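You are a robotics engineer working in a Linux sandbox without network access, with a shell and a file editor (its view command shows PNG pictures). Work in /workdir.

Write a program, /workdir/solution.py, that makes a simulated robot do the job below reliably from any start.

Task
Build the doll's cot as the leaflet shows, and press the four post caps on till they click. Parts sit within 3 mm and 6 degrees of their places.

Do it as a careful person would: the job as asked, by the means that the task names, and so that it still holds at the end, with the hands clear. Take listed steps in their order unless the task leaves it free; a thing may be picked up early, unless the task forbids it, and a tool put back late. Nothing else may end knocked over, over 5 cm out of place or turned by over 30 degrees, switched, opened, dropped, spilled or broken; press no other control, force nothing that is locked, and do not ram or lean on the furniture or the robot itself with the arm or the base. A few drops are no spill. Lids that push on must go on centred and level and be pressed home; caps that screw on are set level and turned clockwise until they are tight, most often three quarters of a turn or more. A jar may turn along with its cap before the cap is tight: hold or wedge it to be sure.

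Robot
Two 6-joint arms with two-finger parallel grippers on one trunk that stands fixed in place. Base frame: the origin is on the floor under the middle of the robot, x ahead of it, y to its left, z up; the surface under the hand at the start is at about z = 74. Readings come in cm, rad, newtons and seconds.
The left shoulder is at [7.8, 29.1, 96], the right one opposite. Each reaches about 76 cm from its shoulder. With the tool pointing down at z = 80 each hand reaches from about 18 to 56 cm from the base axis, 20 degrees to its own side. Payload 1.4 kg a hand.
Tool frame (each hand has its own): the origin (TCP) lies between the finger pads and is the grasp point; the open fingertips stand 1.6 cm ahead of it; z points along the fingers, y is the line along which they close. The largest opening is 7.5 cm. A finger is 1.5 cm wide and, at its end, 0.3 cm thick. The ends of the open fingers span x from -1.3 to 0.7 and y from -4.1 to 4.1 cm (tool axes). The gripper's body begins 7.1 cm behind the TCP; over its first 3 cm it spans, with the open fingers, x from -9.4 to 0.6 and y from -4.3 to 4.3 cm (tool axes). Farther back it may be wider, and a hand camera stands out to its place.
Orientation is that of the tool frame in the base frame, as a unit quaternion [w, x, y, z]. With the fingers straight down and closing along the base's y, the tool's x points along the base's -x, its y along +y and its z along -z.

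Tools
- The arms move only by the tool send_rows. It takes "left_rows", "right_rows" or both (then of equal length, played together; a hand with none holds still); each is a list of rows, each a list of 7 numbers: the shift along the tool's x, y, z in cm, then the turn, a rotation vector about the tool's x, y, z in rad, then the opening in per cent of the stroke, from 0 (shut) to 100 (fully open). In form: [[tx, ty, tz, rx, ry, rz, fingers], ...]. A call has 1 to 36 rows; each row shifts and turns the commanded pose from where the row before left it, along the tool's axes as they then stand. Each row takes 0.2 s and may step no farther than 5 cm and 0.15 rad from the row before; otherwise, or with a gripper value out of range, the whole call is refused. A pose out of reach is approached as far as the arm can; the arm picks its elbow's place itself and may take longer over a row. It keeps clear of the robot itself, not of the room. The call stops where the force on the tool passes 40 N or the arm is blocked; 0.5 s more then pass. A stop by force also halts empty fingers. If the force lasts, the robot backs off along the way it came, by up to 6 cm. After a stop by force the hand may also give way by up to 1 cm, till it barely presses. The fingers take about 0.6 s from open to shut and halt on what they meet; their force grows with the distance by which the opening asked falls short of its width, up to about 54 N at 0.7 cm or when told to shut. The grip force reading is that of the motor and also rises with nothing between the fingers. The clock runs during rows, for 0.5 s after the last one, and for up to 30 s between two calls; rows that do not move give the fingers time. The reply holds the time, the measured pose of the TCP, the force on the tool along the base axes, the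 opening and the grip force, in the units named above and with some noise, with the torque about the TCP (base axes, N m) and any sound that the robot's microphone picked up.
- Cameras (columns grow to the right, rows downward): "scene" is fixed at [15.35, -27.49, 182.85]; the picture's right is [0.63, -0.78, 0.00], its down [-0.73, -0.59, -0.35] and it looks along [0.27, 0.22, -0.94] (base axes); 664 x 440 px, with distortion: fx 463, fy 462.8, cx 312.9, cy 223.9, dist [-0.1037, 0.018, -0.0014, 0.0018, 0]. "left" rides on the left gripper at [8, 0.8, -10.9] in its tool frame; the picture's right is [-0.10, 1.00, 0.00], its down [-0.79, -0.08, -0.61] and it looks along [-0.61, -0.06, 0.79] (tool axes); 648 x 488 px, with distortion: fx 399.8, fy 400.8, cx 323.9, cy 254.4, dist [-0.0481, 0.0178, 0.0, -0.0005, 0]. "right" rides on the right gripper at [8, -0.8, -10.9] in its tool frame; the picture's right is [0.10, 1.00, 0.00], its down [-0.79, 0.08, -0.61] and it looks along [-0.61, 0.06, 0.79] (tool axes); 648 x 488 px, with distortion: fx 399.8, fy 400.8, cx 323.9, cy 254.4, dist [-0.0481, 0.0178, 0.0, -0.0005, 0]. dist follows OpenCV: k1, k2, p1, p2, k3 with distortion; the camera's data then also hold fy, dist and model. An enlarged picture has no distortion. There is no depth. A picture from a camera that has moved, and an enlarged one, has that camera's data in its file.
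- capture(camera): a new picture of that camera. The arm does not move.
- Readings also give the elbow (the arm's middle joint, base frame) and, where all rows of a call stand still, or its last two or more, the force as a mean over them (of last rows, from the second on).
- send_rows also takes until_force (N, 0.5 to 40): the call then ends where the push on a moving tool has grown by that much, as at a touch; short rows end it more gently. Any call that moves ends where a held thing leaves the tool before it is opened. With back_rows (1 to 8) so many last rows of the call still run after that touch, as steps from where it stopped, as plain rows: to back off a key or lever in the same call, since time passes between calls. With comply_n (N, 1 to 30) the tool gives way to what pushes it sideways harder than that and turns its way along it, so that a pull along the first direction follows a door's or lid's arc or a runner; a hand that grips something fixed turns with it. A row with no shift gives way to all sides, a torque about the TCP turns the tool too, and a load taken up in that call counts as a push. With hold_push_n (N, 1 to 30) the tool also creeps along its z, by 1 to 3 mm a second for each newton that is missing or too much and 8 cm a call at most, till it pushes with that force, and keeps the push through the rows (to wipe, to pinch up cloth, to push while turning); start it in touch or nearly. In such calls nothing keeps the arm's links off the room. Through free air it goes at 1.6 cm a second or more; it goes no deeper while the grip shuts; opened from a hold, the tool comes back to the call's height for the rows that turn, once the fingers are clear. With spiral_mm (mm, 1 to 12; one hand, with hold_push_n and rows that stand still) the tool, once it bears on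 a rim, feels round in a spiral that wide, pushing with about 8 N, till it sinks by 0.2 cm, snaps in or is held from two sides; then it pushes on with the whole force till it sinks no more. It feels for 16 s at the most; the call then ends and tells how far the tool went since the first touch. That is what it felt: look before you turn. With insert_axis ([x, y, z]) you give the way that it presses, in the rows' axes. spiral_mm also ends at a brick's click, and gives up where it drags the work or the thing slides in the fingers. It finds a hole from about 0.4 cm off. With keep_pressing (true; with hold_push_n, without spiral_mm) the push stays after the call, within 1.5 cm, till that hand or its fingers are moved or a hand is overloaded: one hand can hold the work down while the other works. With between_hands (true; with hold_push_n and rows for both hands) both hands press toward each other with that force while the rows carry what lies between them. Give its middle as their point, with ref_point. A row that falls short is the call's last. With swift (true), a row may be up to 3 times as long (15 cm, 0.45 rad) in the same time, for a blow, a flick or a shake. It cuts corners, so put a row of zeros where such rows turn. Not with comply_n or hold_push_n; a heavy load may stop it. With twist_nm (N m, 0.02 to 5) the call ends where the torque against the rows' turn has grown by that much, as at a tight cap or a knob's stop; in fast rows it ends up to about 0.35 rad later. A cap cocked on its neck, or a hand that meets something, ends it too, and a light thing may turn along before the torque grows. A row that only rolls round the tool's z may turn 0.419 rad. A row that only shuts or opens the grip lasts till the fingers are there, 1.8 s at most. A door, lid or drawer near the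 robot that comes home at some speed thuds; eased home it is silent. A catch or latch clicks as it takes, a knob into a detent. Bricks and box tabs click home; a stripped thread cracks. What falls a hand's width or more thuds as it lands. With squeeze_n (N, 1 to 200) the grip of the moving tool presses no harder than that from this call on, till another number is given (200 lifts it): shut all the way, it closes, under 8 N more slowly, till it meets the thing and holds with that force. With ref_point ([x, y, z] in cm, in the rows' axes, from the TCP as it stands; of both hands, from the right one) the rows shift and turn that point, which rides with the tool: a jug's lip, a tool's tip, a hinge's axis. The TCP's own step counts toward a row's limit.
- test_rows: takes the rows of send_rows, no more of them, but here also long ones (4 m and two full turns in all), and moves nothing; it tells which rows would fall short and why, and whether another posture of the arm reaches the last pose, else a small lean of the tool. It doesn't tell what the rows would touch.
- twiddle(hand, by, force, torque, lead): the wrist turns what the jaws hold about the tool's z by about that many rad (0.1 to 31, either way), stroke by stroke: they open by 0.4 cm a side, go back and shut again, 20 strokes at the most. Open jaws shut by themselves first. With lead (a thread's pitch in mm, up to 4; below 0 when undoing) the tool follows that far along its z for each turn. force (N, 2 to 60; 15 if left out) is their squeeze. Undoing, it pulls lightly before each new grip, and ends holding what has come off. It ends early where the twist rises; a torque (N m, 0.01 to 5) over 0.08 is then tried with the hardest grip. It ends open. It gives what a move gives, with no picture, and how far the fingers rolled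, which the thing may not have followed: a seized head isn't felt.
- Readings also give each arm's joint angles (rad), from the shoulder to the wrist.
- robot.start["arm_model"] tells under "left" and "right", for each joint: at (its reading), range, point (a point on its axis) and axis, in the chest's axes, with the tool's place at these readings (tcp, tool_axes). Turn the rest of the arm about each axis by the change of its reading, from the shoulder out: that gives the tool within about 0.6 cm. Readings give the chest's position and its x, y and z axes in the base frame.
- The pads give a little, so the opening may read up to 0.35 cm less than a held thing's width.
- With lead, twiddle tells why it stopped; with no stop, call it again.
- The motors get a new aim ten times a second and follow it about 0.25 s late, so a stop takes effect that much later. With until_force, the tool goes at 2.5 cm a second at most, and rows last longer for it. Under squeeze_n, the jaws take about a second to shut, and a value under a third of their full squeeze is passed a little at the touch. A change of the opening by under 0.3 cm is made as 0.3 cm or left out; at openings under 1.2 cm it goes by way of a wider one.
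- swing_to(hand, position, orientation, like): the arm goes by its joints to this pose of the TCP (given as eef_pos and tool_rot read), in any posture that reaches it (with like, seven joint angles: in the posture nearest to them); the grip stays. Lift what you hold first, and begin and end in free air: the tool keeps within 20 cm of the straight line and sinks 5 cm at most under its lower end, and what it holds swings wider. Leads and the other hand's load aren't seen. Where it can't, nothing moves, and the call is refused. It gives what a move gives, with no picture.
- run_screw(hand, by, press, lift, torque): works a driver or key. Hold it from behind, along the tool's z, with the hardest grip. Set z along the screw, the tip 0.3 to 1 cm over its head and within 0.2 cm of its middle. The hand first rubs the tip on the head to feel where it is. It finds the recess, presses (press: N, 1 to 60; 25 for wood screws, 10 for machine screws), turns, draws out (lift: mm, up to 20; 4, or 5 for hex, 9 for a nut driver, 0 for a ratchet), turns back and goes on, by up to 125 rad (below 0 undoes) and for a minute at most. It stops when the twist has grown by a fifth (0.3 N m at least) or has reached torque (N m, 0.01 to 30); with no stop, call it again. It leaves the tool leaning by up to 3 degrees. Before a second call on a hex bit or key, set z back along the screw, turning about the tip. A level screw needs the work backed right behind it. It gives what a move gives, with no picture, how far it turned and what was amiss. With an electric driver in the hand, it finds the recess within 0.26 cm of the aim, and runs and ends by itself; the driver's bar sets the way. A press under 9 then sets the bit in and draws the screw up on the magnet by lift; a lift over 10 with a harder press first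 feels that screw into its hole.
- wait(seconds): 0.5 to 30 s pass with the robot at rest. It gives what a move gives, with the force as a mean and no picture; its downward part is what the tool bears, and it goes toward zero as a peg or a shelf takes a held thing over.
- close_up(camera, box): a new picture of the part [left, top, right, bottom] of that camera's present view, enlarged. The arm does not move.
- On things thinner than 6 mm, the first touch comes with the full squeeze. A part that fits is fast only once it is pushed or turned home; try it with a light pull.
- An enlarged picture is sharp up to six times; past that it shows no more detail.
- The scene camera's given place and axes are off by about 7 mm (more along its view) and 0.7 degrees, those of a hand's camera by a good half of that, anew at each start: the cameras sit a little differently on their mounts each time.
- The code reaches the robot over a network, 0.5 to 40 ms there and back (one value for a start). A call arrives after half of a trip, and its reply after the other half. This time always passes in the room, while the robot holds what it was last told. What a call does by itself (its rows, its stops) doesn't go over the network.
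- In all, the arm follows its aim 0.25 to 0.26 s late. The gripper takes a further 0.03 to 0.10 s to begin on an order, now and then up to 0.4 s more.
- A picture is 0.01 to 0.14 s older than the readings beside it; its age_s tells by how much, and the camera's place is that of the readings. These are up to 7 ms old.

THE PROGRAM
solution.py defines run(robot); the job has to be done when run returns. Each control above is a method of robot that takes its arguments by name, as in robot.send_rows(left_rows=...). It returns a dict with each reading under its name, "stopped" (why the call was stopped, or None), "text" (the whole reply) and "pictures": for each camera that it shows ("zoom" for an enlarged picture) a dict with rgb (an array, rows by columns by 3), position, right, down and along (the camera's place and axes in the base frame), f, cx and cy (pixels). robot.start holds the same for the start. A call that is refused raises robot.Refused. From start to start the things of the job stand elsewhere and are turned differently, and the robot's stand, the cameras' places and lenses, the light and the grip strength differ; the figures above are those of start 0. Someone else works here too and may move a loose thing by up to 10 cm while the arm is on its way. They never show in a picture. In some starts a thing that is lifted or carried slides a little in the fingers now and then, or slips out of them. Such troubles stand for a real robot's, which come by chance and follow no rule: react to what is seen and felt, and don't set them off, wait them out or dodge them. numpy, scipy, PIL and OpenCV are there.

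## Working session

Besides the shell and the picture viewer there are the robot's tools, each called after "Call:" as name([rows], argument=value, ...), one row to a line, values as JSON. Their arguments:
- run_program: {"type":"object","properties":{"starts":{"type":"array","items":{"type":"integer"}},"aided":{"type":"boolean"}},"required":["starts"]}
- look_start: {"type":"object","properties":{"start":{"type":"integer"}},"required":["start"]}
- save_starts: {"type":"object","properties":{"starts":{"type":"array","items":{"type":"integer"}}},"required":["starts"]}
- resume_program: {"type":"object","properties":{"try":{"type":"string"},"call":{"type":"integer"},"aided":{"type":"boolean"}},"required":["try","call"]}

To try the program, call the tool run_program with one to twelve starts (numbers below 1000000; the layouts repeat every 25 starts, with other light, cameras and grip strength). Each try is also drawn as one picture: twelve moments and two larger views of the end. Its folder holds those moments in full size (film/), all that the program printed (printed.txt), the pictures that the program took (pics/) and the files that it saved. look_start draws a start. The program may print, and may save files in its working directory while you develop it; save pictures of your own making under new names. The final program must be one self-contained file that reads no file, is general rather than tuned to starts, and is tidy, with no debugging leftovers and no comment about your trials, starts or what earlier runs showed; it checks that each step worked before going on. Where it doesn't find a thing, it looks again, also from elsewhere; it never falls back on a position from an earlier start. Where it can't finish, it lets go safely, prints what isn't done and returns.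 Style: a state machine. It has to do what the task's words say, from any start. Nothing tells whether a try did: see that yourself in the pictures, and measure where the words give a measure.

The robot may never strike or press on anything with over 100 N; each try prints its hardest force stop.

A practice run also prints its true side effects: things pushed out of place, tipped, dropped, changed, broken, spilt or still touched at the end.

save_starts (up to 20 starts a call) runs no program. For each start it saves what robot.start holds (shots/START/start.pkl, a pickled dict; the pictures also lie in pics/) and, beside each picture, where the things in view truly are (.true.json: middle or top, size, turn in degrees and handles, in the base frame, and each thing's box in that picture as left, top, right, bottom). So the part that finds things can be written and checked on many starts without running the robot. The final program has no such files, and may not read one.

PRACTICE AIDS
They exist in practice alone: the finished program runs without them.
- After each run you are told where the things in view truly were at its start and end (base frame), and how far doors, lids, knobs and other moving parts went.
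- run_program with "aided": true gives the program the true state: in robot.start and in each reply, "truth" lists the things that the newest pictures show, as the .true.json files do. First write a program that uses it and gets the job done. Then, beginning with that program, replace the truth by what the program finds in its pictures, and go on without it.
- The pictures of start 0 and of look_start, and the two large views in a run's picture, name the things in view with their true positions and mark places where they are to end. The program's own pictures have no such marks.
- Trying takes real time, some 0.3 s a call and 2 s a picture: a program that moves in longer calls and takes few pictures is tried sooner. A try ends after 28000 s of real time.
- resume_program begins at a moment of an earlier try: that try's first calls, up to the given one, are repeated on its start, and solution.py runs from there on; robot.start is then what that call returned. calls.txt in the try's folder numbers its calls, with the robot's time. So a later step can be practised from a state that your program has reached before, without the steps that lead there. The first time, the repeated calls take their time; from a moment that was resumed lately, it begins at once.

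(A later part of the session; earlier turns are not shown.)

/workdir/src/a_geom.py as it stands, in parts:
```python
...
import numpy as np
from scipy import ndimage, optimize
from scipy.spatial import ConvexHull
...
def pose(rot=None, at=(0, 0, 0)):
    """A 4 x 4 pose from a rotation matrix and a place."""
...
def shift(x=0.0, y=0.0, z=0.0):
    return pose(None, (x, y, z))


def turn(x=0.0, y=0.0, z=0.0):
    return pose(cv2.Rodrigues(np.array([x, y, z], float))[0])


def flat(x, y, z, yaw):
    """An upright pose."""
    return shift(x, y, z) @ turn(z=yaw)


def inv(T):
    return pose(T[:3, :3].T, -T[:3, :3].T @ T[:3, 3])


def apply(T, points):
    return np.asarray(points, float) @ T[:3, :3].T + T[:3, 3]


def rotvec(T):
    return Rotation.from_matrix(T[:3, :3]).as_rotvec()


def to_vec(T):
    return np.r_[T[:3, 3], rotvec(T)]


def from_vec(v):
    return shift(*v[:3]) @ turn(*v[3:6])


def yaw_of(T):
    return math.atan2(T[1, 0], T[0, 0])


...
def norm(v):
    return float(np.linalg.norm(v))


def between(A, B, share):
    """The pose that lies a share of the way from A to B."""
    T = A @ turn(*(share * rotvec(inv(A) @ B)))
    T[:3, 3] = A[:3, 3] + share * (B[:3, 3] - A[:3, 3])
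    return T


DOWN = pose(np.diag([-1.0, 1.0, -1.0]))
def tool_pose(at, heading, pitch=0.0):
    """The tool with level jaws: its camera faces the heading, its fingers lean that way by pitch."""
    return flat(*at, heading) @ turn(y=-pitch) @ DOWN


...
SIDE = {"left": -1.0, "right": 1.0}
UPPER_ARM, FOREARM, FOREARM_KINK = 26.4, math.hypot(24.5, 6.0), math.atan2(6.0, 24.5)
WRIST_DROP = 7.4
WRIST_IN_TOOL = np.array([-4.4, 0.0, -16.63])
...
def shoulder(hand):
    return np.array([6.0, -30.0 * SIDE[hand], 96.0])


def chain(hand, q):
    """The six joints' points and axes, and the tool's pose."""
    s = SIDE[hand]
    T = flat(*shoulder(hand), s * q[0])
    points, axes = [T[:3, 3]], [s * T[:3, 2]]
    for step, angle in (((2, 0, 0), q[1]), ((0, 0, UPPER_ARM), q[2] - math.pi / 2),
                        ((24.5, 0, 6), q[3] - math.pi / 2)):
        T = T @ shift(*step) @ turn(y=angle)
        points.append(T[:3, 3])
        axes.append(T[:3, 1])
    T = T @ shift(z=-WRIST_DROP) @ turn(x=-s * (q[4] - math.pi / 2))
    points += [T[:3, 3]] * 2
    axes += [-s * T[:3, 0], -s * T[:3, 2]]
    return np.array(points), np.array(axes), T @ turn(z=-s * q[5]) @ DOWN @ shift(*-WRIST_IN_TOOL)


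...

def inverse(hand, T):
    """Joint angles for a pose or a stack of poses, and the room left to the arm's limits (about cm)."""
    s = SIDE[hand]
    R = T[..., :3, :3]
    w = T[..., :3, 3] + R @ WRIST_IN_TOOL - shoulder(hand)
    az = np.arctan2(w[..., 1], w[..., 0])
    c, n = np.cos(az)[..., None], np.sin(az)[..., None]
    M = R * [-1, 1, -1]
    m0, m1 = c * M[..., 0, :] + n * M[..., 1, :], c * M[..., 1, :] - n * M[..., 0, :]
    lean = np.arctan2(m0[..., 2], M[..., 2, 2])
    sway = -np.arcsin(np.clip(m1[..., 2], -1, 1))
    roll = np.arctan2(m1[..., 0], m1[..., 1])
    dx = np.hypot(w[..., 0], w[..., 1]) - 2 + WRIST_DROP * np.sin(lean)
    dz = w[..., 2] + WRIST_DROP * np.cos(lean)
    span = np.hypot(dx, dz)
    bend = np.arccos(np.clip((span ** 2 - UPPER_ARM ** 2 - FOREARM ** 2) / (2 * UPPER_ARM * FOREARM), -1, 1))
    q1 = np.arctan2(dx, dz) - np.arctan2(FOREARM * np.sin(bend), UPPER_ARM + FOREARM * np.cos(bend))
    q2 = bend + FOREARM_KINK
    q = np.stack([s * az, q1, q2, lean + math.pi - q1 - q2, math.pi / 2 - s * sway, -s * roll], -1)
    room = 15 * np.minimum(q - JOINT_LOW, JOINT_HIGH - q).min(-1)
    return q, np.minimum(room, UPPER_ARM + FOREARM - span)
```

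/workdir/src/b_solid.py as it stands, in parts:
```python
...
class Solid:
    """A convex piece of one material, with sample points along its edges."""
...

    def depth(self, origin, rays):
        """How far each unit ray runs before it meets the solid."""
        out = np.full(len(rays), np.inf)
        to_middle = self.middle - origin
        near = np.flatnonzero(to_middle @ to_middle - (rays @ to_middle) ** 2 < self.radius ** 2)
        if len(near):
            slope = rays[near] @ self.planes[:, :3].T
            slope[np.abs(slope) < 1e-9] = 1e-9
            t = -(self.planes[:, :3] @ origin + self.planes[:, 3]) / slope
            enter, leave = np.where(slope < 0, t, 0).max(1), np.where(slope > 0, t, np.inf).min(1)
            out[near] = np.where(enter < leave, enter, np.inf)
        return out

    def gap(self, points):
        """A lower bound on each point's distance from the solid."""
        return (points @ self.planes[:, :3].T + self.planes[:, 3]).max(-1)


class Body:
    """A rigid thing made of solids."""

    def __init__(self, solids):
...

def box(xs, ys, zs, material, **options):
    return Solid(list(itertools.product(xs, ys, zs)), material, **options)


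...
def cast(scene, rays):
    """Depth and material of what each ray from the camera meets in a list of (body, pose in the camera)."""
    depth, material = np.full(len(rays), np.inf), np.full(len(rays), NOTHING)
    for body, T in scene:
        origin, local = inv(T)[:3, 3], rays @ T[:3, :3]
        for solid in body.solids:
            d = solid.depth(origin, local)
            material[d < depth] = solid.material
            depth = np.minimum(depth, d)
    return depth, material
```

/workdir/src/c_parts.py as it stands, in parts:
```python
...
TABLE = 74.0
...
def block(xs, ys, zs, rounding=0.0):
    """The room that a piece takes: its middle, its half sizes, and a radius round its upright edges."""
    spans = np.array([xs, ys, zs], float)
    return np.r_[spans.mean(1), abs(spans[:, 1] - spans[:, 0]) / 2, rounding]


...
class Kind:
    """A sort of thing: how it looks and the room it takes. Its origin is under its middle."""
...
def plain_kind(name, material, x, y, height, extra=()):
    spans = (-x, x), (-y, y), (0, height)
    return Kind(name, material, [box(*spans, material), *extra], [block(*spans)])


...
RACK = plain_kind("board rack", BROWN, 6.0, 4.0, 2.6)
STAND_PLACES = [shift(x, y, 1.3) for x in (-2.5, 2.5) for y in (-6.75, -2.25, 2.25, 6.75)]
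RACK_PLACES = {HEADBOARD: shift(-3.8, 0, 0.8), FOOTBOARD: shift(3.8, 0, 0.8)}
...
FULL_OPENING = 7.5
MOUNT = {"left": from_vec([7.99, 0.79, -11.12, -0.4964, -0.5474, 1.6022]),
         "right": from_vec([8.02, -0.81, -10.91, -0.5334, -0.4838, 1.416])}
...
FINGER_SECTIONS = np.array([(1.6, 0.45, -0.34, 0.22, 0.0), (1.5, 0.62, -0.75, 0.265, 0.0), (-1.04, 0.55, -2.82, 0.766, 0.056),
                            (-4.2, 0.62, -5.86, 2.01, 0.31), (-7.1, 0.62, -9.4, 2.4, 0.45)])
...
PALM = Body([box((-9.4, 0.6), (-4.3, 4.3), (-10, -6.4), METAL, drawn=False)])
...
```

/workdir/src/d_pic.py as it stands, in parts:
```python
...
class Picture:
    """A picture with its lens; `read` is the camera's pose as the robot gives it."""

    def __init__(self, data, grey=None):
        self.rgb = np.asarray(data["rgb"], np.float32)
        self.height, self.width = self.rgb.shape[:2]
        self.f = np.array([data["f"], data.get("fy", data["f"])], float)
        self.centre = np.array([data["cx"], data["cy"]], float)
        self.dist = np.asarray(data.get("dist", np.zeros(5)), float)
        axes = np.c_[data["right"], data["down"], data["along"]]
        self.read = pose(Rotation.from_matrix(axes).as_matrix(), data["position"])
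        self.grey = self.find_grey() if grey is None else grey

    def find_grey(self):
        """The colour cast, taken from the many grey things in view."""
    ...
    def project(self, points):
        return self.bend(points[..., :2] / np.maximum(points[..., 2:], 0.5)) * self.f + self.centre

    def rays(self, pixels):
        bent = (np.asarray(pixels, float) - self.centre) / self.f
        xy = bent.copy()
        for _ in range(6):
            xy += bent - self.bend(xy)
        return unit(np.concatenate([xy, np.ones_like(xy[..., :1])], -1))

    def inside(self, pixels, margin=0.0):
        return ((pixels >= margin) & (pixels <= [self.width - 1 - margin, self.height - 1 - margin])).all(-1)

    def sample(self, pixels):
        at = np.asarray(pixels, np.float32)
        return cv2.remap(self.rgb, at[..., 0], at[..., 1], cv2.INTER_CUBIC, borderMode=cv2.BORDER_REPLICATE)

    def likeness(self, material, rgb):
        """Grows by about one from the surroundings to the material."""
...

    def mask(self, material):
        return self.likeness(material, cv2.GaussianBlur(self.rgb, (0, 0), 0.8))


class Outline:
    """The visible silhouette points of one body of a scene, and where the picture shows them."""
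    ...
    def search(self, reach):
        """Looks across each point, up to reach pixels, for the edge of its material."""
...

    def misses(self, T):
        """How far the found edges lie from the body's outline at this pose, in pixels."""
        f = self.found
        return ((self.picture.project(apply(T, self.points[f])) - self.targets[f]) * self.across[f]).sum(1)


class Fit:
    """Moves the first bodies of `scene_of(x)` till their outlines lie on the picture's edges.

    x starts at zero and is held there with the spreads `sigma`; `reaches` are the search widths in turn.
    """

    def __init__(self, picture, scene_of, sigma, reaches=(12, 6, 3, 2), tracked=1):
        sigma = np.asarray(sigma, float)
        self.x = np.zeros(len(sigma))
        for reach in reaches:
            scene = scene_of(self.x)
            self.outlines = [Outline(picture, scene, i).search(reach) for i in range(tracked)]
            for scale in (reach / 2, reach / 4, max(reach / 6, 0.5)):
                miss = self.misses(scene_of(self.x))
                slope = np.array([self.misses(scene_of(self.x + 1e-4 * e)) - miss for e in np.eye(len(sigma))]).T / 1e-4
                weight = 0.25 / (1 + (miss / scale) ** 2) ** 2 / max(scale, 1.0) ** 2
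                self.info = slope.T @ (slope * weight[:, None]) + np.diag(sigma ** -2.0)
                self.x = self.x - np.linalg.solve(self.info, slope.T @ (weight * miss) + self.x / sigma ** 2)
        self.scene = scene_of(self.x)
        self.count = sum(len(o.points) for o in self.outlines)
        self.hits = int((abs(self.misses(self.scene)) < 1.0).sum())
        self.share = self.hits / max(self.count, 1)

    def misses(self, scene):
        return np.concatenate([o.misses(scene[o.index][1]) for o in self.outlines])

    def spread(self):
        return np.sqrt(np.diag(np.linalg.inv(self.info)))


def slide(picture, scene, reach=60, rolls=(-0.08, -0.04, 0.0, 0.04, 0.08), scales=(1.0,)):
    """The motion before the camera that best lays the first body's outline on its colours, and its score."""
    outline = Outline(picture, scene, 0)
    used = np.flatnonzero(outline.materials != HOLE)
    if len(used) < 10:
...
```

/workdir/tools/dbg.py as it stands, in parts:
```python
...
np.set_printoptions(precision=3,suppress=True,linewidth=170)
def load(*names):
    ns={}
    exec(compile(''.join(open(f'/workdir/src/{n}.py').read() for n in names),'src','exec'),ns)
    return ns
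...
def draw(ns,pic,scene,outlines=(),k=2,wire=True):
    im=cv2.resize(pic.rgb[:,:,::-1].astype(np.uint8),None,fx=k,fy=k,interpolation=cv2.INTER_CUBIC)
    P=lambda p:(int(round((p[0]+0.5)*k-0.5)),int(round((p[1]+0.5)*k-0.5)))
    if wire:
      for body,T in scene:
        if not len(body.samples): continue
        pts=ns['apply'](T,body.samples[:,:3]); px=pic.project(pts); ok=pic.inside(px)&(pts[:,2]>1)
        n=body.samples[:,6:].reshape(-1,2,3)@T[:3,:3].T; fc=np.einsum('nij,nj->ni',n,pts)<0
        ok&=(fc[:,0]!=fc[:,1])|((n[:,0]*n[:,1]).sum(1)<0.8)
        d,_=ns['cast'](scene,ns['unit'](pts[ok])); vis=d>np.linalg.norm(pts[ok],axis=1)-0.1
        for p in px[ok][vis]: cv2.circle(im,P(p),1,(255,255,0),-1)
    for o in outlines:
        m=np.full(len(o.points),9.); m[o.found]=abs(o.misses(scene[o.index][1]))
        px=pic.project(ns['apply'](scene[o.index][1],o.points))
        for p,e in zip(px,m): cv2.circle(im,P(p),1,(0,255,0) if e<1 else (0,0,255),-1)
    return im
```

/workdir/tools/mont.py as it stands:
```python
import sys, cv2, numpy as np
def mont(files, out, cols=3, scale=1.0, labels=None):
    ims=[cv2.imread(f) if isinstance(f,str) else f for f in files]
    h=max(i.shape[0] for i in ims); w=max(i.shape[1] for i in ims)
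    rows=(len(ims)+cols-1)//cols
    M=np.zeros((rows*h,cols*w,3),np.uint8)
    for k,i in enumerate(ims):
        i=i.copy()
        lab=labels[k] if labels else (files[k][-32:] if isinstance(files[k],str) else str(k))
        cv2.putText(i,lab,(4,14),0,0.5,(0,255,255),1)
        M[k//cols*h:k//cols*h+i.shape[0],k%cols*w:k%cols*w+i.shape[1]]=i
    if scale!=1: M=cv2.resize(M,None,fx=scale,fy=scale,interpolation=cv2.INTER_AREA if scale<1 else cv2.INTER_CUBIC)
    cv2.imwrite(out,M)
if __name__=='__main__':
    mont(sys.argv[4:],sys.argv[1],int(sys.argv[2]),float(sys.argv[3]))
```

View /workdir/view/a.png

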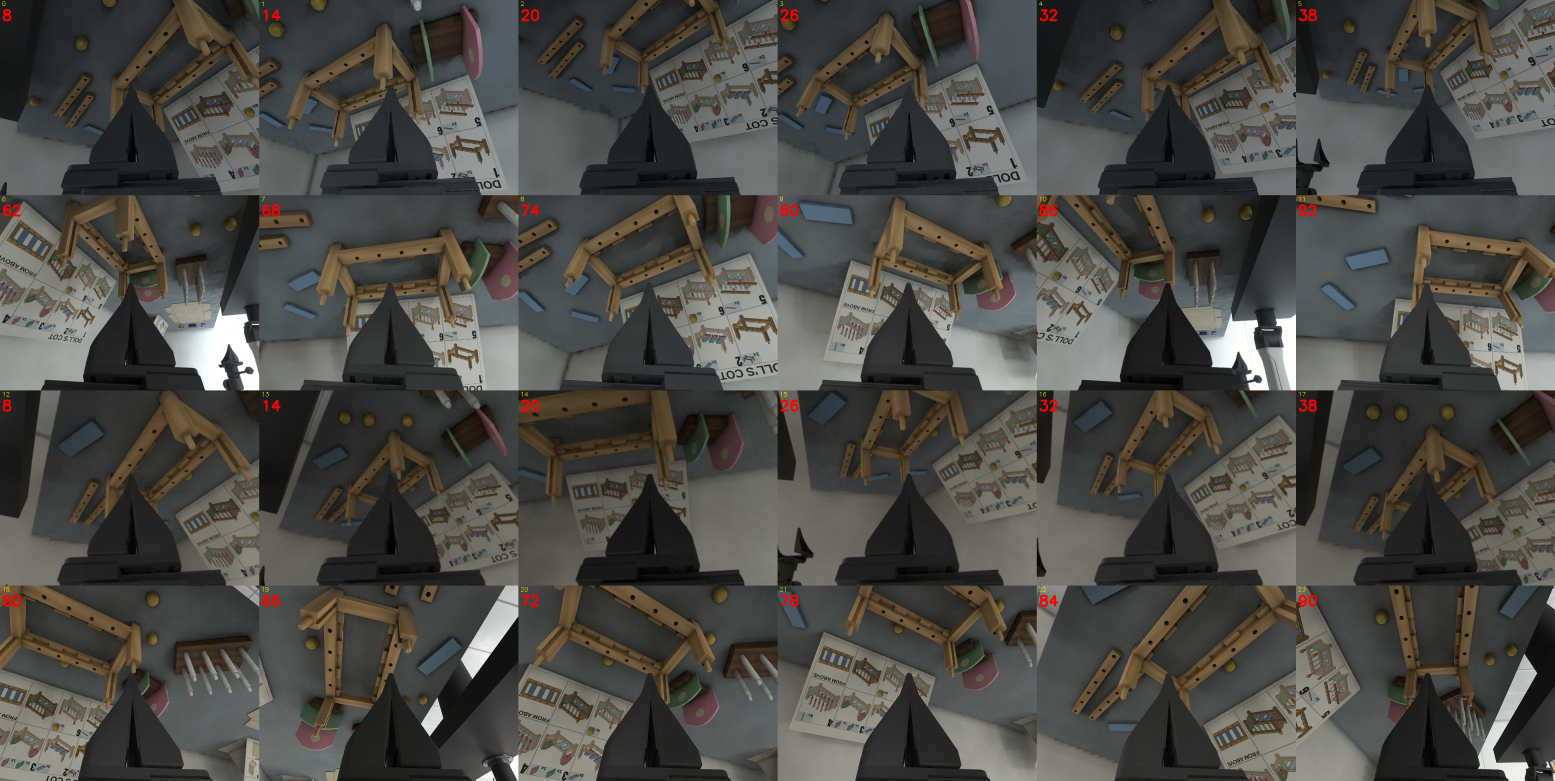

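```bash
cd /workdir && cat > /tmp/leaf.py <<'E'
import sys; sys.path.insert(0,'tools')
from dbg import *
ns=load('a_geom','b_solid','c_parts','d_pic'); globals().update(ns)
c=pickle.load(open('/tmp/cal.pkl','rb')); out=[]
for run in ['008_start6','008_start16','008_start24']:
    F,L=c[run]; log=pickle.load(open(f'runs/{run}/log.pkl','rb'))
    V=[(Picture(log[e['i']]['pic']),e['T']@inv(F),e['hand']) for e in L[::2]]; del log
    def ortho(P):
        S=[]
        for p,C,h in V:
            Q=apply(C,P); px=p.project(Q); ok=p.inside(px,3)&(Q[...,2]>5)&(px[...,1]<400)&~((abs(px[...,0]-324)<(px[...,1]-190)*.8+10))
            s=p.sample(px); s/=np.median(p.rgb); s[~ok]=np.nan; S.append(s)
        return np.array(S)
    X,Y=np.meshgrid(np.arange(100,15,-.25),np.arange(45,-80,-.25),indexing='ij')
    import warnings; warnings.simplefilter('ignore')
    im=np.nanmedian(ortho(np.stack([X,Y,0*X+74],-1)),0); out.append(np.clip(np.nan_to_num(im)*90,0,255).astype(np.uint8)[:,:,::-1].copy())
    def plane(v,u,w): return apply(flat(v[0],F[1,3],74,v[1])@turn(y=v[2]),np.stack([0*u,u,w],-1))
    U,W=np.meshgrid(np.arange(-12,12,.4),np.arange(2,20,.4))
    def cost(v):
        S=ortho(plane(v,U,W)).mean(-1); S=S/np.nanmedian(S,axis=(1,2),keepdims=True); m=np.nanmedian(S,0)
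        d=np.nanmean(np.minimum(abs(S-m),0.15)); return d/(np.nanstd(m)+0.01)
    best=min(((cost((x,0,l)),x,l) for x in F[0,3]+np.arange(10,30,1.5) for l in np.arange(.2,1.0,.1)))
    r=optimize.minimize(cost,[best[1],0,best[2]],method='Nelder-Mead',options=dict(initial_simplex=np.array([best[1],0,best[2]])+np.r_[np.zeros((1,3)),np.diag([1,.1,.1])],maxfev=150)); print(run,F[:2,3],r.x,r.fun)
    U,W=np.meshgrid(np.arange(31.25,-31.25,-.125),np.arange(38,-4.5,-.125))
    im=np.nanmedian(ortho(plane(r.x,U,W)),0); out.append(np.clip(np.nan_to_num(im)*90,0,255).astype(np.uint8)[:,:,::-1].copy())
mont(out[::2]+out[1::2],'view/a.png',3)
E
python3 /tmp/leaf.py
```

```text
008_start6 [ 42.1 -14.1] [57.379 -0.01   0.527] 0.1462690681219101
008_start16 [ 47.9 -11.4] [55.668 -0.083  1.029] 0.22435535490512848
008_start24 [ 41.5 -19.5] [66.217 -0.049  0.533] 0.14978595077991486
```

View /workdir/view/a.png

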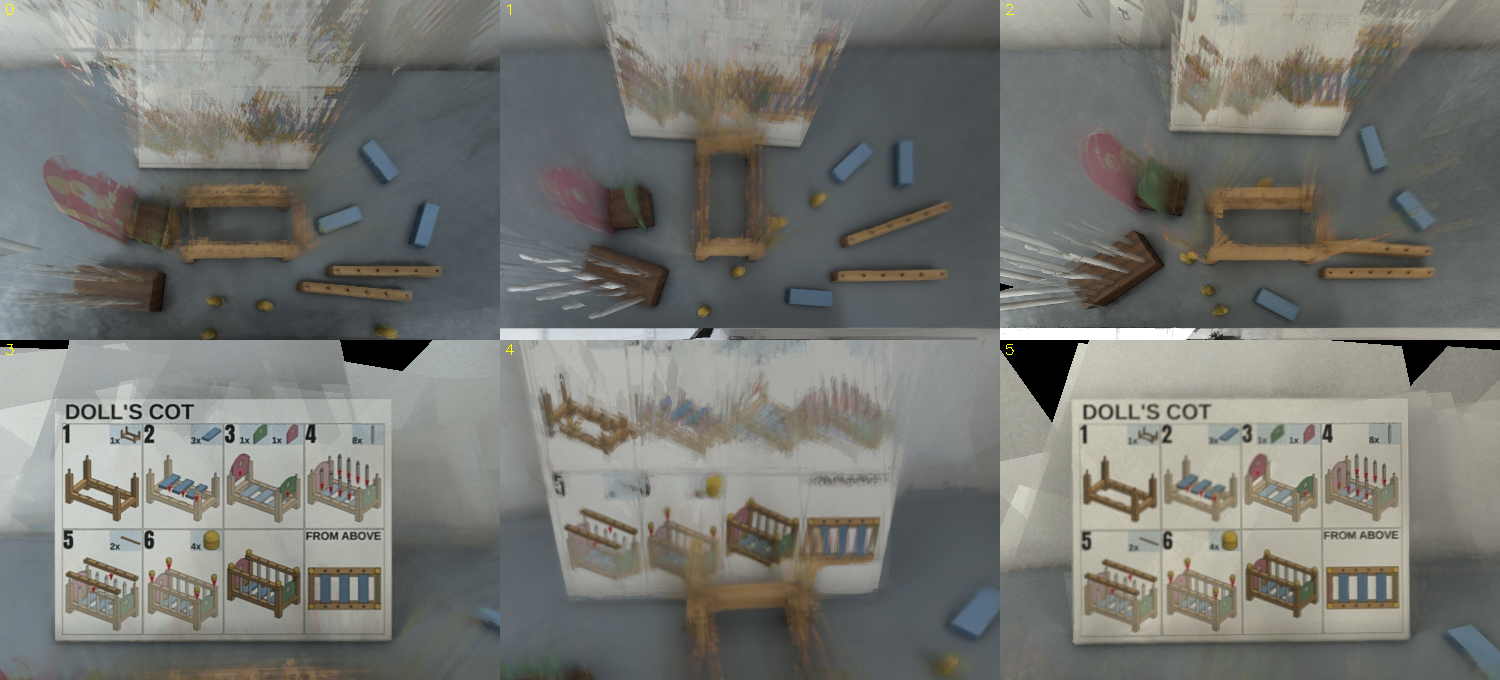

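```bash
cd /workdir
cat > /tmp/m.py <<'E'
import sys; sys.path.insert(0,'tools')
from dbg import *
ns=load('a_geom','b_solid','c_parts','d_pic'); globals().update(ns)
c=pickle.load(open('/tmp/cal.pkl','rb'))
for run in c:
    F,L=c[run]
    for h in SIDE:
        D=[];Q=[]
        for e in L:
            if e['hand']!=h: continue
            r=e['r']; w,x,y,z=r[h+"_tool_rot"]; T=pose(Rotation.from_quat([x,y,z,w]).as_matrix(), r[h+"_eef_pos"])
            D.append(to_vec(inv(T)@e['read']@inv(MOUNT[h]))); Q.append(inverse(h,e['read']@inv(MOUNT[h]))[0]-np.array(r[h+'_joint angles'])[[0,1,3,4,5,6]])
        D=np.array(D)*[10,10,10,1e3,1e3,1e3]; print(run,h,np.median(D,0).round(1),(1.48*np.median(abs(D-np.median(D,0)),0)).round(1),abs(D).max(0).round(1))
E
python3 /tmp/m.py
```

```text
008_start6 left [-0.3  0.1  0.3  1.8  0.7  0.7] [0.3 0.2 0.1 1.  0.9 0.9] [1.2 0.4 0.8 2.8 3.7 2.4]
008_start6 right [ 0.4 -0.6 -0.   0.4  0.4  1. ] [0.5 0.3 0.2 1.3 0.8 1.1] [1.  1.1 0.7 2.4 2.4 2.9]
008_start8 left [-0.2 -0.2 -0.2 -0.5  0.2  0.2] [0.3 0.2 0.2 0.9 0.6 0.6] [0.8 0.6 0.4 2.5 2.2 1.4]
008_start8 right [-0.9 -0.1  0.3 -0.3 -0.5  0.3] [0.3 0.8 0.2 1.1 0.8 0.9] [1.4 1.3 0.6 2.2 2.2 1.6]
008_start16 left [-0.7 -0.2  0.9  0.7  0.5 -2.3] [0.3 0.2 0.1 1.  1.1 1. ] [1.3 0.7 1.2 2.4 3.2 3.8]
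008_start16 right [-0.6  0.2  0.3 -0.4  1.3 -1.3] [0.2 0.5 0.2 1.1 1.  1. ] [0.9 1.1 0.9 2.6 4.  3.5]
008_start24 left [-1.   0.5  0.   0.1  0.4 -1.6] [0.3 0.2 0.3 0.8 1.2 1.1] [1.7 1.1 0.6 2.1 2.4 2.8]
008_start24 right [ 1.   0.  -0.1 -0.5  0.4 -1.4] [0.3 0.7 0.3 0.7 0.9 0.7] [1.5 1.6 0.5 2.2 2.1 2.6]
```

```bash
cd /workdir && python3 - <<'E'
import re
s=open('src/a_geom.py').read()
a=s.index("def chain(hand, q):"); b=s.index("def inverse(hand, T):")
s=s[:a]+'''def hinge(axis, angle, at=(0, 0, 0)):
    """A step followed by a turn about one of the three axes, for one angle or a stack of them."""
    T = np.tile(shift(*at), (*np.shape(angle), 1, 1))
    i, j = (axis + 1) % 3, (axis + 2) % 3
    T[..., i, i] = T[..., j, j] = np.cos(angle)
    T[..., j, i], T[..., i, j] = np.sin(angle), -np.sin(angle)
    return T


def chain(hand, q):
    """The six joints' points and axes, and the tool's pose, for one posture or a stack of them."""
    s, q, right_angle = SIDE[hand], np.moveaxis(np.asarray(q, float), -1, 0), math.pi / 2
    T, points, axes = np.eye(4), [], []
    for axis, sign, angle, step in ((2, s, q[0], shoulder(hand)), (1, 1, q[1], (2, 0, 0)),
                                    (1, 1, q[2] - right_angle, (0, 0, UPPER_ARM)), (1, 1, q[3] - right_angle, (24.5, 0, 6)),
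                                    (0, -s, q[4] - right_angle, (0, 0, -WRIST_DROP)), (2, -s, q[5], (0, 0, 0))):
        T = T @ hinge(axis, sign * angle, step)
        points.append(T[..., :3, 3])
        axes.append(sign * T[..., :3, axis])
    return np.stack(points, -2), np.stack(axes, -2), T @ (DOWN @ shift(*-WRIST_IN_TOOL))


def forward(hand, q):
    return chain(hand, q)[2]


def jacobian(hand, q, point):
    """The shift of a point that rides with the tool, and the tool's turn, for each joint's turn."""
    points, axes, _ = chain(hand, q)
    return np.vstack([np.cross(axes, point - points).T, axes.T])


'''+s[b:]
open('src/a_geom.py','w').write(s)

s=open('src/b_solid.py').read()
a=s.index("    def depth(self"); b=s.index("def box(")
s=s[:a]+'''    def depth(self, origin, rays):
        """How far each unit ray runs before it meets the solid."""
        slope = rays @ self.planes[:, :3].T
        slope[np.abs(slope) < 1e-9] = 1e-9
        t = -(self.planes[:, :3] @ origin + self.planes[:, 3]) / slope
        enter, leave = np.where(slope < 0, t, 0).max(1), np.where(slope > 0, t, np.inf).min(1)
        return np.where(enter < leave, enter, np.inf)


class Body:
    """A rigid thing made of solids."""

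    def __init__(self, solids):
        self.solids = solids
        self.samples = np.vstack([s.samples for s in solids])
        self.materials = np.concatenate([np.full(len(s.samples), s.material) for s in solids])
        self.corners = np.vstack([s.corners for s in solids])
        self.middles, self.radii = np.array([s.middle for s in solids]), np.array([s.radius for s in solids])


'''+s[b:]
a=s.index("        for solid in body.solids:")
s=s[:a]+'''        to_middles = body.middles - origin
        passing = (to_middles ** 2).sum(1)[:, None] - (to_middles @ local.T) ** 2 < body.radii[:, None] ** 2
        for k in np.flatnonzero(passing.any(1)):
            near = np.flatnonzero(passing[k])
            found = body.solids[k].depth(origin, local[near])
            nearer = found < depth[near]
            depth[near[nearer]], material[near[nearer]] = found[nearer], body.solids[k].material
    return depth, material
'''
open('src/b_solid.py','w').write(s)
E
cat > /tmp/t.py <<'E'
import sys; sys.path.insert(0,'tools')
from dbg import *
ns=load('a_geom','b_solid','c_parts','d_pic'); globals().update(ns)
for h in SIDE:
    q=np.array([[.3,.5,1.2,1.0,1.3,.4],[-.3,.2,1.5,.7,1.9,-1.4]]); T=forward(h,q); print(abs(inverse(h,T)[0]-q).max(), abs(forward(h,q[0])-T[0]).max())
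    J=jacobian(h,q[0],T[0][:3,3]); print(abs(J[:3]-np.array([(forward(h,q[0]+1e-6*e)-T[0])[:3,3]/1e-6 for e in np.eye(6)]).T).max())
for r,z,p in [(22,100,0),(20,102,0.15),(24,104,.3),(26,106,.35),(28,108,.4),(18,100,0),(22,103,.2),(16,98,0)]:
    q,room=inverse('right',tool_pose((6+r,-30,z),0,p)); print(r,z,p,q,room.round(1),(tool_pose((6+r,-30,z),0,p)@MOUNT['right'])[:3,3])
E
python3 /tmp/t.py
```

```text
8.881784197001252e-16 0.0
2.100904990598451e-05
8.881784197001252e-16 0.0
2.100904990598451e-05
22 100 0 [ 0.    -0.029  1.775  1.396  1.571  0.   ] 2.1 [ 19.98 -30.81 110.91]
20 102 0.15 [ 0.    -0.23   1.853  1.369  1.571  0.   ] 2.5 [ 16.44  -30.81  111.589]
24 104 0.3 [ 0.    -0.202  1.757  1.287  1.571  0.   ] 3.7 [ 19.114 -30.81  112.053]
26 106 0.35 [ 0.    -0.153  1.642  1.303  1.571  0.   ] 3.5 [ 20.725 -30.81  113.499]
28 108 0.4 [ 0.    -0.1    1.522  1.32   1.571  0.   ] 3.2 [ 22.365 -30.81  114.926]
18 100 0 [ 0.    -0.181  1.91   1.412  1.571  0.   ] 1.9 [ 15.98 -30.81 110.91]
22 103 0.2 [ 0.    -0.193  1.784  1.351  1.571  0.   ] 2.8 [ 17.972 -30.81  112.099]
16 98 0 [ 0.    -0.261  2.051  1.351  1.571  0.   ] 2.8 [ 13.98 -30.81 108.91]
```

```bash
cd /workdir && python3 - <<'E'
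s=open('src/c_parts.py').read()
s=s.replace('''STAND_PLACES =''','''SHEET = [apply(turn(y=0.53), (x, y, z)) for x in (0, 0.3) for y in (-21, 21) for z in (0.2, 30)]
LEAFLET = Kind("leaflet", WHITE, [Solid(SHEET, WHITE)],
               [block((0.586 * z - 0.3, 16), (-21, 21), (z, z + 2)) for z in range(0, 26, 2)], symmetry=2 * math.pi)
STAND_PLACES =''')
s+='''

def finger_balls():
    """Balls (x, y, z, radius) that fill the finger on the +y side of a shut hand."""
    balls, z = [], 1.48
    while z > -7:
        front, back, outer, inner = (np.interp(-z, -FINGER_SECTIONS[:, 0], FINGER_SECTIONS[:, k]) for k in range(1, 5))
        radius = (outer - inner) / 2
        pitch = max(0.5, 1.3 * radius)
        balls += [(x, inner + radius, z, radius) for x in np.linspace(front - radius, back + radius, 1 + int((front - back) / pitch))]
        z -= pitch
    return np.array(balls)


FINGER_BALLS = finger_balls()
PALM_BALLS = np.array([(x, y, -7.8, 1.2) for x in np.linspace(-8.3, -0.5, 5) for y in np.linspace(-3.4, 3.4, 5)]
                      + [(x, y, -10, 2.1) for x in (-7.3, -4.4, -1.5) for y in (-2.6, 0, 2.6)]
                      + [(-4.4, 0, z, r) for z, r in ((-12, 3.4), (-15, 3.6), (-18, 4.5), (-23, 4.5))]
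                      + [(x, 0, -12, 1.3) for x in (0.5, 2.5, 4.5, 6.5)])


def hand_balls(hand, opening):
    finger = FINGER_BALLS + [0, opening / 2, 0, 0]
    return np.vstack([finger, finger * [1, -1, 1, 1], PALM_BALLS, np.r_[apply(MOUNT[hand], (0, 0, -1.2)), 2.1]])


def skin_balls(kind, place):
    """Points about 1.2 cm apart on the faces of a kind's blocks, as balls."""
    balls = []
    for x, y, z, *half, rounding in kind.blocks:
        half[2] = max(half[2] - rounding, 0.0)
        grid = np.array(list(itertools.product(*(np.linspace(-h, h, 1 + math.ceil(2 * h / 1.2)) for h in half))))
        skin = grid[(abs(grid) > np.array(half) - 1e-6).any(1)]
        balls.append(np.c_[apply(place, skin + [x, y, z]), np.full(len(skin), rounding)])
    return np.vstack(balls)


# ---------------------------------------------------------------- things and the room between them

TRUNK = plain_kind("trunk", METAL, 8.0, 38.0, 27.0)
RESTING_HAND = Kind("hand", METAL, PALM.solids, [block((-10, 11), (-6.5, 6.5), (-28, 2))])


class Thing:
    """Something of a kind, placed in the room or on a parent: another thing or a hand."""

    def __init__(self, kind, place, parent=None):
        self.kind, self.place, self.parent = kind, place, parent

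    @property
    def pose(self):
        return self.place if self.parent is None else self.parent.pose @ self.place

    def hand_to(self, parent):
        """Changes the parent and stays where it is."""
        self.place, self.parent = self.pose if parent is None else inv(parent.pose) @ self.pose, parent


def clearance(poses, balls, things, enough=4.0):
    """For each of a stack of poses, the least gap between the balls that ride with it and the things, up to `enough`."""
    poses = np.reshape(poses, (-1, 4, 4))
    points = (balls[:, :3] @ poses[:, :3, :3].transpose(0, 2, 1) + poses[:, None, :3, 3]).reshape(-1, 3)
    radii, gaps = np.tile(balls[:, 3], len(poses)), np.full(len(points), float(enough))
    for thing in things:
        T, blocks = thing.pose, thing.kind.blocks
        outer = blocks[:, 3:6] + blocks[:, 6:] * [1, 1, 0]
        low, high = (blocks[:, :3] - outer).min(0), (blocks[:, :3] + outer).max(0)
        middle, half = apply(T, (low + high) / 2), abs(T[:3, :3]) @ (high - low) / 2
        near = np.flatnonzero(abs(points[:, 0] - middle[0]) - radii < half[0] + enough)
        for axis in (1, 2):
            near = near[abs(points[near, axis] - middle[axis]) - radii[near] < half[axis] + enough]
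        if len(near):
            local = (points[near] - T[:3, 3]) @ T[:3, :3]
            for piece in blocks:
                x, y, z = (abs(local - piece[:3]) - piece[3:6]).T
                side = np.hypot(np.maximum(x, 0), np.maximum(y, 0)) + np.minimum(np.maximum(x, y), 0) - piece[6]
                gap = np.hypot(np.maximum(side, 0), np.maximum(z, 0)) + np.minimum(np.maximum(side, z), 0)
                gaps[near] = np.minimum(gaps[near], gap - radii[near])
    return gaps.reshape(len(poses), -1).min(1, initial=enough)


def height_over_table(poses, balls):
    poses = np.reshape(poses, (-1, 4, 4))
    return (poses[:, 2, :3] @ balls[:, :3].T + poses[:, 2, 3:] - balls[:, 3]).min(1) - TABLE
'''
open('src/c_parts.py','w').write(s)

s=open('src/d_pic.py').read()
s=s.replace('''        self.read = pose(Rotation.from_matrix(axes).as_matrix(), data["position"])
''','').replace('''        axes = np.c_[data["right"], data["down"], data["along"]]
''','').replace('''    """A picture with its lens; `read` is the camera's pose as the robot gives it."""''','''    """A picture with its lens."""''')
s=s.replace('''        self.grey = self.find_grey() if grey is None else grey
''','''        self.grey = self.find_grey() if grey is None else grey
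        self.masks = {}
''')
s=s.replace('''    def mask(self, material):
        return self.likeness(material, cv2.GaussianBlur(self.rgb, (0, 0), 0.8))
''','''    def mask(self, material, shrink):
        """The likeness of each pixel of a picture that is so many times smaller."""
        if (material, shrink) not in self.masks:
            small = cv2.resize(self.rgb, None, fx=1 / shrink, fy=1 / shrink, interpolation=cv2.INTER_AREA)
            self.masks[material, shrink] = cv2.GaussianBlur(self.likeness(material, small).astype(np.float32), (0, 0), 0.8)
        return self.masks[material, shrink]

    def cover(self, scene, shrink):
        """Which pixels of a picture that is so many times smaller the scene's bodies cover."""
        covered = np.zeros((self.height // shrink, self.width // shrink), np.uint8)
        for body, T in scene:
            for solid in body.solids:
                corners = apply(T, solid.corners)
                if (corners[:, 2] > 1).sum() > 2:
                    pixels = np.clip(self.project(corners[corners[:, 2] > 1]), -3000, 3000) / shrink
                    cv2.fillConvexPoly(covered, cv2.convexHull(pixels.astype(np.int32)), 1)
        return cv2.dilate(covered, np.ones((3, 3), np.uint8)) > 0
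''')
a=s.index("    def misses(self, T):")
s=s[:a]+'''    def misses(self, T):
        """How far the found edges lie from the body's outline at this pose, in pixels."""
        return ((self.picture.project(apply(T, self.points)) - self.targets) * self.across).sum(1)


class Fit:
    """Moves the first bodies of `scene_of(x)` till their outlines lie on the picture's edges.

    x is drawn to zero with the spreads `sigma`; `reaches` are the search widths in turn. `share` is the part of
    the outlines that the picture confirms, `support` the same for the way of moving that it confirms least.
    """

    def __init__(self, picture, scene_of, sigma, reaches=(12, 6, 3, 2), tracked=1, start=None):
        sigma = np.asarray(sigma, float)
        self.x = np.zeros(len(sigma)) if start is None else start
        held = np.diag(sigma ** -2.0)
        for reach in reaches:
            scene = scene_of(self.x)
            self.outlines = [Outline(picture, scene, i).search(reach) for i in range(tracked)]
            found, miss = np.concatenate([o.found for o in self.outlines]), self.misses(scene)
            slope = np.array([self.misses(scene_of(self.x + 1e-4 * e)) - miss for e in np.diag(sigma)]).T / (1e-4 * sigma)
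            for scale in (reach / 2, reach / 4, max(reach / 6, 0.5)):
                weight = 0.25 * found / (1 + (miss / scale) ** 2) ** 2 / max(scale, 1.0) ** 2
                self.info = slope.T @ (slope * weight[:, None]) + held
                self.x = self.x - np.linalg.solve(self.info, slope.T @ (weight * miss) + held @ self.x)
                miss = self.misses(scene_of(self.x))
        self.scene = scene_of(self.x)
        hit = found & (abs(miss) < 1.2)
        self.count, self.share = len(hit), hit.sum() / max(len(hit), 1)
        self.support = linalg.eigh(slope[hit].T @ slope[hit] + held, slope.T @ slope + held, eigvals_only=True)[0]

    def misses(self, scene):
        return np.concatenate([o.misses(scene[o.index][1]) for o in self.outlines])

    def good(self, count, share=0.5, support=0.2):
        return self.count >= count and self.share >= share and self.support >= support


def slide(picture, scene, reach=60, rolls=(0.0,), shrink=2, tracked=1):
    """The turn before the camera that best lays the first bodies' outlines on their colours, and its score."""
    outlines = [Outline(picture, scene, i, most=200) for i in range(tracked)]
    pixels, across, materials = (np.concatenate([getattr(o, name) for o in outlines]) for name in ("pixels", "across", "materials"))
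    used = np.flatnonzero(materials != HOLE)
    if len(used) < 10:
        return np.eye(4), 0.0
    used = used[np.linspace(0, len(used) - 1, min(len(used), 500 // shrink)).astype(int)]
    pixels, across, materials = pixels[used], across[used], materials[used]
    r = max(int(reach / shrink), 1)
    pad = r + 80 // shrink
    masks = {material: np.pad(picture.mask(material, shrink), pad, mode="edge") for material in set(materials)}
    middle, best = pixels.mean(0), (-np.inf,)

    def patch(material, at):
        return masks[material][at[1] - r:at[1] + r + 1, at[0] - r:at[0] + r + 1]

    for roll in rolls:
        R = turn(z=roll)[:2, :2]
        moved = middle + (pixels - middle) @ R.T
        inner, outer = (((moved + 0.5 + d * shrink * across @ R.T) // shrink).astype(int) + pad for d in (-1.4, 1.4))
        score = sum(np.minimum(patch(m, i) - patch(m, o), 1) for m, i, o in zip(materials, inner, outer)) / len(used)
        v, u = np.unravel_index(score.argmax(), score.shape)
        if score[v, u] > best[0]:
            best = (float(score[v, u]), roll, middle + shrink * np.array([u - r, v - r]))
    score, roll, moved = best
    was, now = picture.rays(middle), picture.rays(moved)
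    return turn(*(now * roll)) @ turn(*np.cross(was, now)), score
'''
open('src/d_pic.py','w').write(s)
s=open('src/a_geom.py').read().replace("from scipy import ndimage, optimize","from scipy import linalg, ndimage")
open('src/a_geom.py','w').write(s)
s=open('tools/dbg.py').read().replace("m[o.found]=abs(o.misses(scene[o.index][1]))","m[o.found]=abs(o.misses(scene[o.index][1]))[o.found]").replace("def load(*names):\n    ns={}","def load(*names):\n    ns={}\n    if not names: names=[f.split('/')[-1][:-3] for f in sorted(glob.glob('/workdir/src/*.py'))]")
s=s.replace("exec(compile(''.join(open(f'/workdir/src/{n}.py').read() for n in names),'src','exec'),ns)","[exec(compile(open(f'/workdir/src/{n}.py').read(),f'/workdir/src/{n}.py','exec'),ns) for n in names]")
open('tools/dbg.py','w').write(s)
E
cat > src/e_calib.py <<'E'


# ---------------------------------------------------------------- calibration

OFFSETS, SAGS, PLAYS, MOUNTING = slice(0, 6), slice(6, 9), slice(9, 15), slice(15, 21)
PLAY_SPREAD = np.array([0.0025, 0.0013, 0.0013, 0.0015, 0.0015, 0.0015])
ARM_SPREAD = np.r_[0.015, 0.015, 0.015, 0.025, 0.025, 0.06, [0.004] * 3, PLAY_SPREAD, 0.25, 0.25, 0.45, [0.005] * 3]


class Calibration:
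    """A Kalman filter for how the hands and their cameras truly lie, and for where the frame stands.

    Each arm has joint offsets, sag under its weight, play that lasts till a joint moves, and its camera's seat.
    """

    ARMS, FRAME = {"left": slice(0, 21), "right": slice(21, 42)}, slice(42, 45)

    def __init__(self):
        self.x = np.zeros(45)
        self.P = np.diag(np.r_[ARM_SPREAD, ARM_SPREAD, 1, 1, 1] ** 2)
        self.posture = {hand: np.zeros(6) for hand in SIDE}

    def joint_errors(self, hand, q, x=None):
        own = (self.x if x is None else x)[self.ARMS[hand]]
        points, axes, T = chain(hand, q)
        levers = np.cross(axes[1:4], apply(T, (-4.4, 0, -9)) - points[1:4])[:, 2] / 30
        return own[OFFSETS] + own[PLAYS] + np.r_[0, own[SAGS] * levers, 0, 0]

    def tool(self, hand, q, x=None):
        return forward(hand, q + self.joint_errors(hand, q, x))

    def mount(self, hand, x=None):
        return MOUNT[hand] @ from_vec((self.x if x is None else x)[self.ARMS[hand]][MOUNTING])

    def camera(self, hand, q, x=None):
        return self.tool(hand, q, x) @ self.mount(hand, x)

    def frame(self, x=None):
        at_x, at_y, yaw = (self.x if x is None else x)[self.FRAME]
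        return flat(at_x, at_y, TABLE, yaw)

    def put_frame(self, T, spread):
        """Forgets what was known about the frame and takes it to be about here."""
        self.x[self.FRAME] = T[0, 3], T[1, 3], yaw_of(T)
        self.P[self.FRAME, :] = self.P[:, self.FRAME] = 0
        self.doubt_frame(spread)

    def doubt_frame(self, spread):
        self.P[self.FRAME, self.FRAME] += np.diag([spread, spread, spread / 15]) ** 2

    def renew_play(self, hand, q):
        kept = np.ones(len(self.x))
        plays = np.arange(len(self.x))[self.ARMS[hand]][PLAYS]
        kept[plays] = np.exp(-abs(q - self.posture[hand]) / 0.006)
        self.x, self.P = self.x * kept, self.P * np.outer(kept, kept)
        self.P[plays, plays] += (1 - kept[plays] ** 2) * PLAY_SPREAD ** 2
        self.posture[hand] = q

    def slope(self, seen_at, x):
        """How the pose `seen_at(x)` changes with the state, in its own axes."""
        back = inv(seen_at(x))
        changes = [back @ seen_at(x + 1e-5 * e) for e in np.eye(len(x))]
        return np.array([(*D[:3, 3], D[2, 1], D[0, 2], D[1, 0]) for D in changes]).T / 1e-5

    def fit(self, picture, seen_at, scene_at, floor, reaches, first=None, tracked=1):
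        """Fits a pose before the camera that the state predicts, as freely as the state's doubt allows."""
        expected, H = seen_at(self.x), self.slope(seen_at, self.x)
        root = np.linalg.cholesky(H @ self.P @ H.T + np.diag(np.square(floor)))
        start = None if first is None else np.linalg.solve(root, to_vec(inv(expected) @ first))
        fit = Fit(picture, lambda u: scene_at(expected @ from_vec(root @ u)), np.ones(6), reaches, tracked, start)
        fit.pose, fit.seen_at, fit.floor = expected @ from_vec(root @ fit.x), seen_at, floor
        fit.doubt = root @ np.linalg.inv(fit.info) @ root.T
        return fit

    def learn(self, fit):
        x = self.x
        for _ in range(2):
            H = self.slope(fit.seen_at, x)
            S = H @ self.P @ H.T + np.diag(np.square(fit.floor))
            gain = self.P @ H.T @ np.linalg.inv(S)
            x = self.x + gain @ (to_vec(inv(fit.seen_at(x)) @ fit.pose) + H @ (x - self.x))
        self.x, self.P = x, self.P - gain @ (S - fit.doubt) @ gain.T
        self.P = (self.P + self.P.T) / 2
E
cat > src/f_arm.py <<'E'


# ---------------------------------------------------------------- moving an arm

STIFFNESS = np.array([6500.0, 7100.0, 7400.0, 1500.0, 1500.0, 1200.0])  # N cm for each rad that a joint trails
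FRICTION = np.radians([0.3, 0.8, 0.5, 0.5, 0.3, 0.3])  # how far a moving joint trails, as a first guess
RELUCTANCE = np.array([12.0, 3.0, 3.0, 0.5, 0.5, 0.3])  # small corrections are left to the wrist, which has less play


class Trouble(Exception):
    """A step did not work as it should."""


class Link:
    """The robot and its newest readings."""

    def __init__(self, robot):
        self.robot, self.readings = robot, robot.start

    def call(self, control, **arguments):
        try:
            self.readings = getattr(self.robot, control)(**arguments)
        except self.robot.Refused as refusal:
            raise Trouble(f"{control} was refused: {refusal}") from None
        return self.readings


def eased(length):
    """Shares of a way, one for each row, that start and end gently and never step by more than 1 / length."""
    rows = max(math.ceil(length * math.pi / 2), math.ceil(3 * math.sqrt(length)), 1)
    return (1 - np.cos(np.arange(1, rows + 1) * math.pi / rows)) / 2


class Arm:
    """One soft arm. `q` and `aim` are joint angles as read and as commanded; poses are true ones."""

    def __init__(self, link, calibration, hand):
        self.link, self.calibration, self.hand = link, calibration, hand
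        self.aim, self.friction, self.grip = self.q, FRICTION.copy(), 100.0

    def reading(self, name):
        return self.link.readings[f"{self.hand}_{name}"]

    @property
    def q(self):
        w, x, y, z = self.reading("tool_rot")
        return inverse(self.hand, pose(Rotation.from_quat([x, y, z, w]).as_matrix(), self.reading("eef_pos")))[0]

    @property
    def pose(self):
        return self.calibration.tool(self.hand, self.q)

    @property
    def opening(self):
        return self.reading("opening")

    def solve(self, T):
        """The readings at which the tool truly has this pose."""
        q = inverse(self.hand, T)[0]
        return q - self.calibration.joint_errors(self.hand, q)

    def send(self, aims, still=0, **options):
        """Commands these joint angles in turn, then stands still for some rows. Returns the robot's words."""
        rows, last = [], forward(self.hand, self.aim)
        for T in forward(self.hand, np.reshape(aims, (-1, 6))):
            step = to_vec(inv(last) @ T)
            count = max(1, math.ceil(max(norm(step[:3]) / 4.5, norm(step[3:]) / 0.14)))
            stops = [between(last, T, i / count) for i in range(count + 1)]
            rows += [[*map(float, to_vec(inv(a) @ b)), self.grip] for a, b in zip(stops, stops[1:])]
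            last = T
        rows += [[0.0] * 6 + [self.grip]] * still
        words = ""
        for first in range(0, len(rows), 36):
            reply = self.link.call("send_rows", **{f"{self.hand}_rows": rows[first:first + 36]}, **options)
            words += reply["text"]
            if reply["stopped"]:
                self.find_aim()
                raise Trouble(f"the {self.hand} arm {reply['stopped']}")
        self.aim = inverse(self.hand, last)[0]
        return words

    def find_aim(self):
        """After a stop the commanded pose is unknown: commands the pose where the tool is."""
        self.aim = self.q
        self.link.call("swing_to", hand=self.hand, position=self.reading("eef_pos"), orientation=self.reading("tool_rot"),
                       like=self.reading("joint angles"))

    def follow(self, path, still=0, free=True):
        """Runs through these joint angles; each joint is led by as much as its friction makes it trail."""
        aims, lead, last, run = [], np.clip(self.aim - self.q, -self.friction, self.friction), self.q, np.zeros(6)
        for q in path:
            run = np.where((q - last) * run >= 0, run, 0) + q - last
            lead = np.where(abs(run) > 0.001, np.sign(run) * self.friction, lead)
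            aims.append(q + lead)
            last = q
        self.send(aims, still)
        if free:
            trailed = np.clip((self.aim - self.q) * np.sign(run), 0, 0.05)
            self.friction += 0.35 * (trailed - self.friction) * (abs(run) > 0.008)

    def swing(self, postures, still=0, speed=3.0):
        """Goes by the joints through these postures, at most `speed` cm a row."""
        path, last = [], self.q
        for q in postures:
            step = to_vec(inv(forward(self.hand, last)) @ forward(self.hand, q))
            length = max(norm(step[:3]), 28 * norm(step[3:]), 28 * abs(q - last).max()) / speed
            path += [last + share * (q - last) for share in eased(length)]
            last = q
        self.follow(path, still)

    def glide(self, goal, speed=1.5, still=0, free=True):
        """Takes the tool along a straight line."""
        start = self.pose
        step = to_vec(inv(start) @ goal)
        shares = eased(max(norm(step[:3]), 20 * norm(step[3:])) / speed)
        self.follow([self.solve(between(start, goal, share)) for share in shares], still, free)

    def miss(self, goal, point, lever):
        """How far a point of the tool is from its place at the goal, and the turn that is left times a lever."""
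        now = self.pose
        return np.r_[apply(goal, point) - apply(now, point), lever * rotvec(goal @ inv(now))]

    def settle(self, goal, point=(0, 0, 0), lever=6.0, within=0.1, tries=5):
        """Creeps up on a pose that is close by."""
        for _ in range(tries):
            miss = self.miss(goal, point, lever)
            if norm(miss) < within:
                break
            J = jacobian(self.hand, self.q, apply(self.pose, point)) * np.repeat([1, lever], 3)[:, None]
            step = np.linalg.solve(J.T @ J + np.diag(RELUCTANCE ** 2), J.T @ miss)
            way = np.sign(step) * (abs(step) * np.linalg.norm(J, axis=0) > 0.3 * within)
            slack = np.maximum(self.friction * abs(way) - (self.aim - self.q) * way, 0)
            self.send([self.aim + step + 0.75 * way * slack], still=1)

    def bearing(self, force, point, torque=(0, 0, 0)):
        """How far the aim has to lie beyond the joints for a point of the tool to press with this force."""
        return jacobian(self.hand, self.q, apply(self.pose, point)).T @ np.r_[force, torque] / STIFFNESS

    def set_opening(self, opening, rows=4):
        self.grip = float(np.clip(100 * opening / FULL_OPENING, 0, 100))
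        self.send([], still=rows)
E
```

```text
(no output)
```

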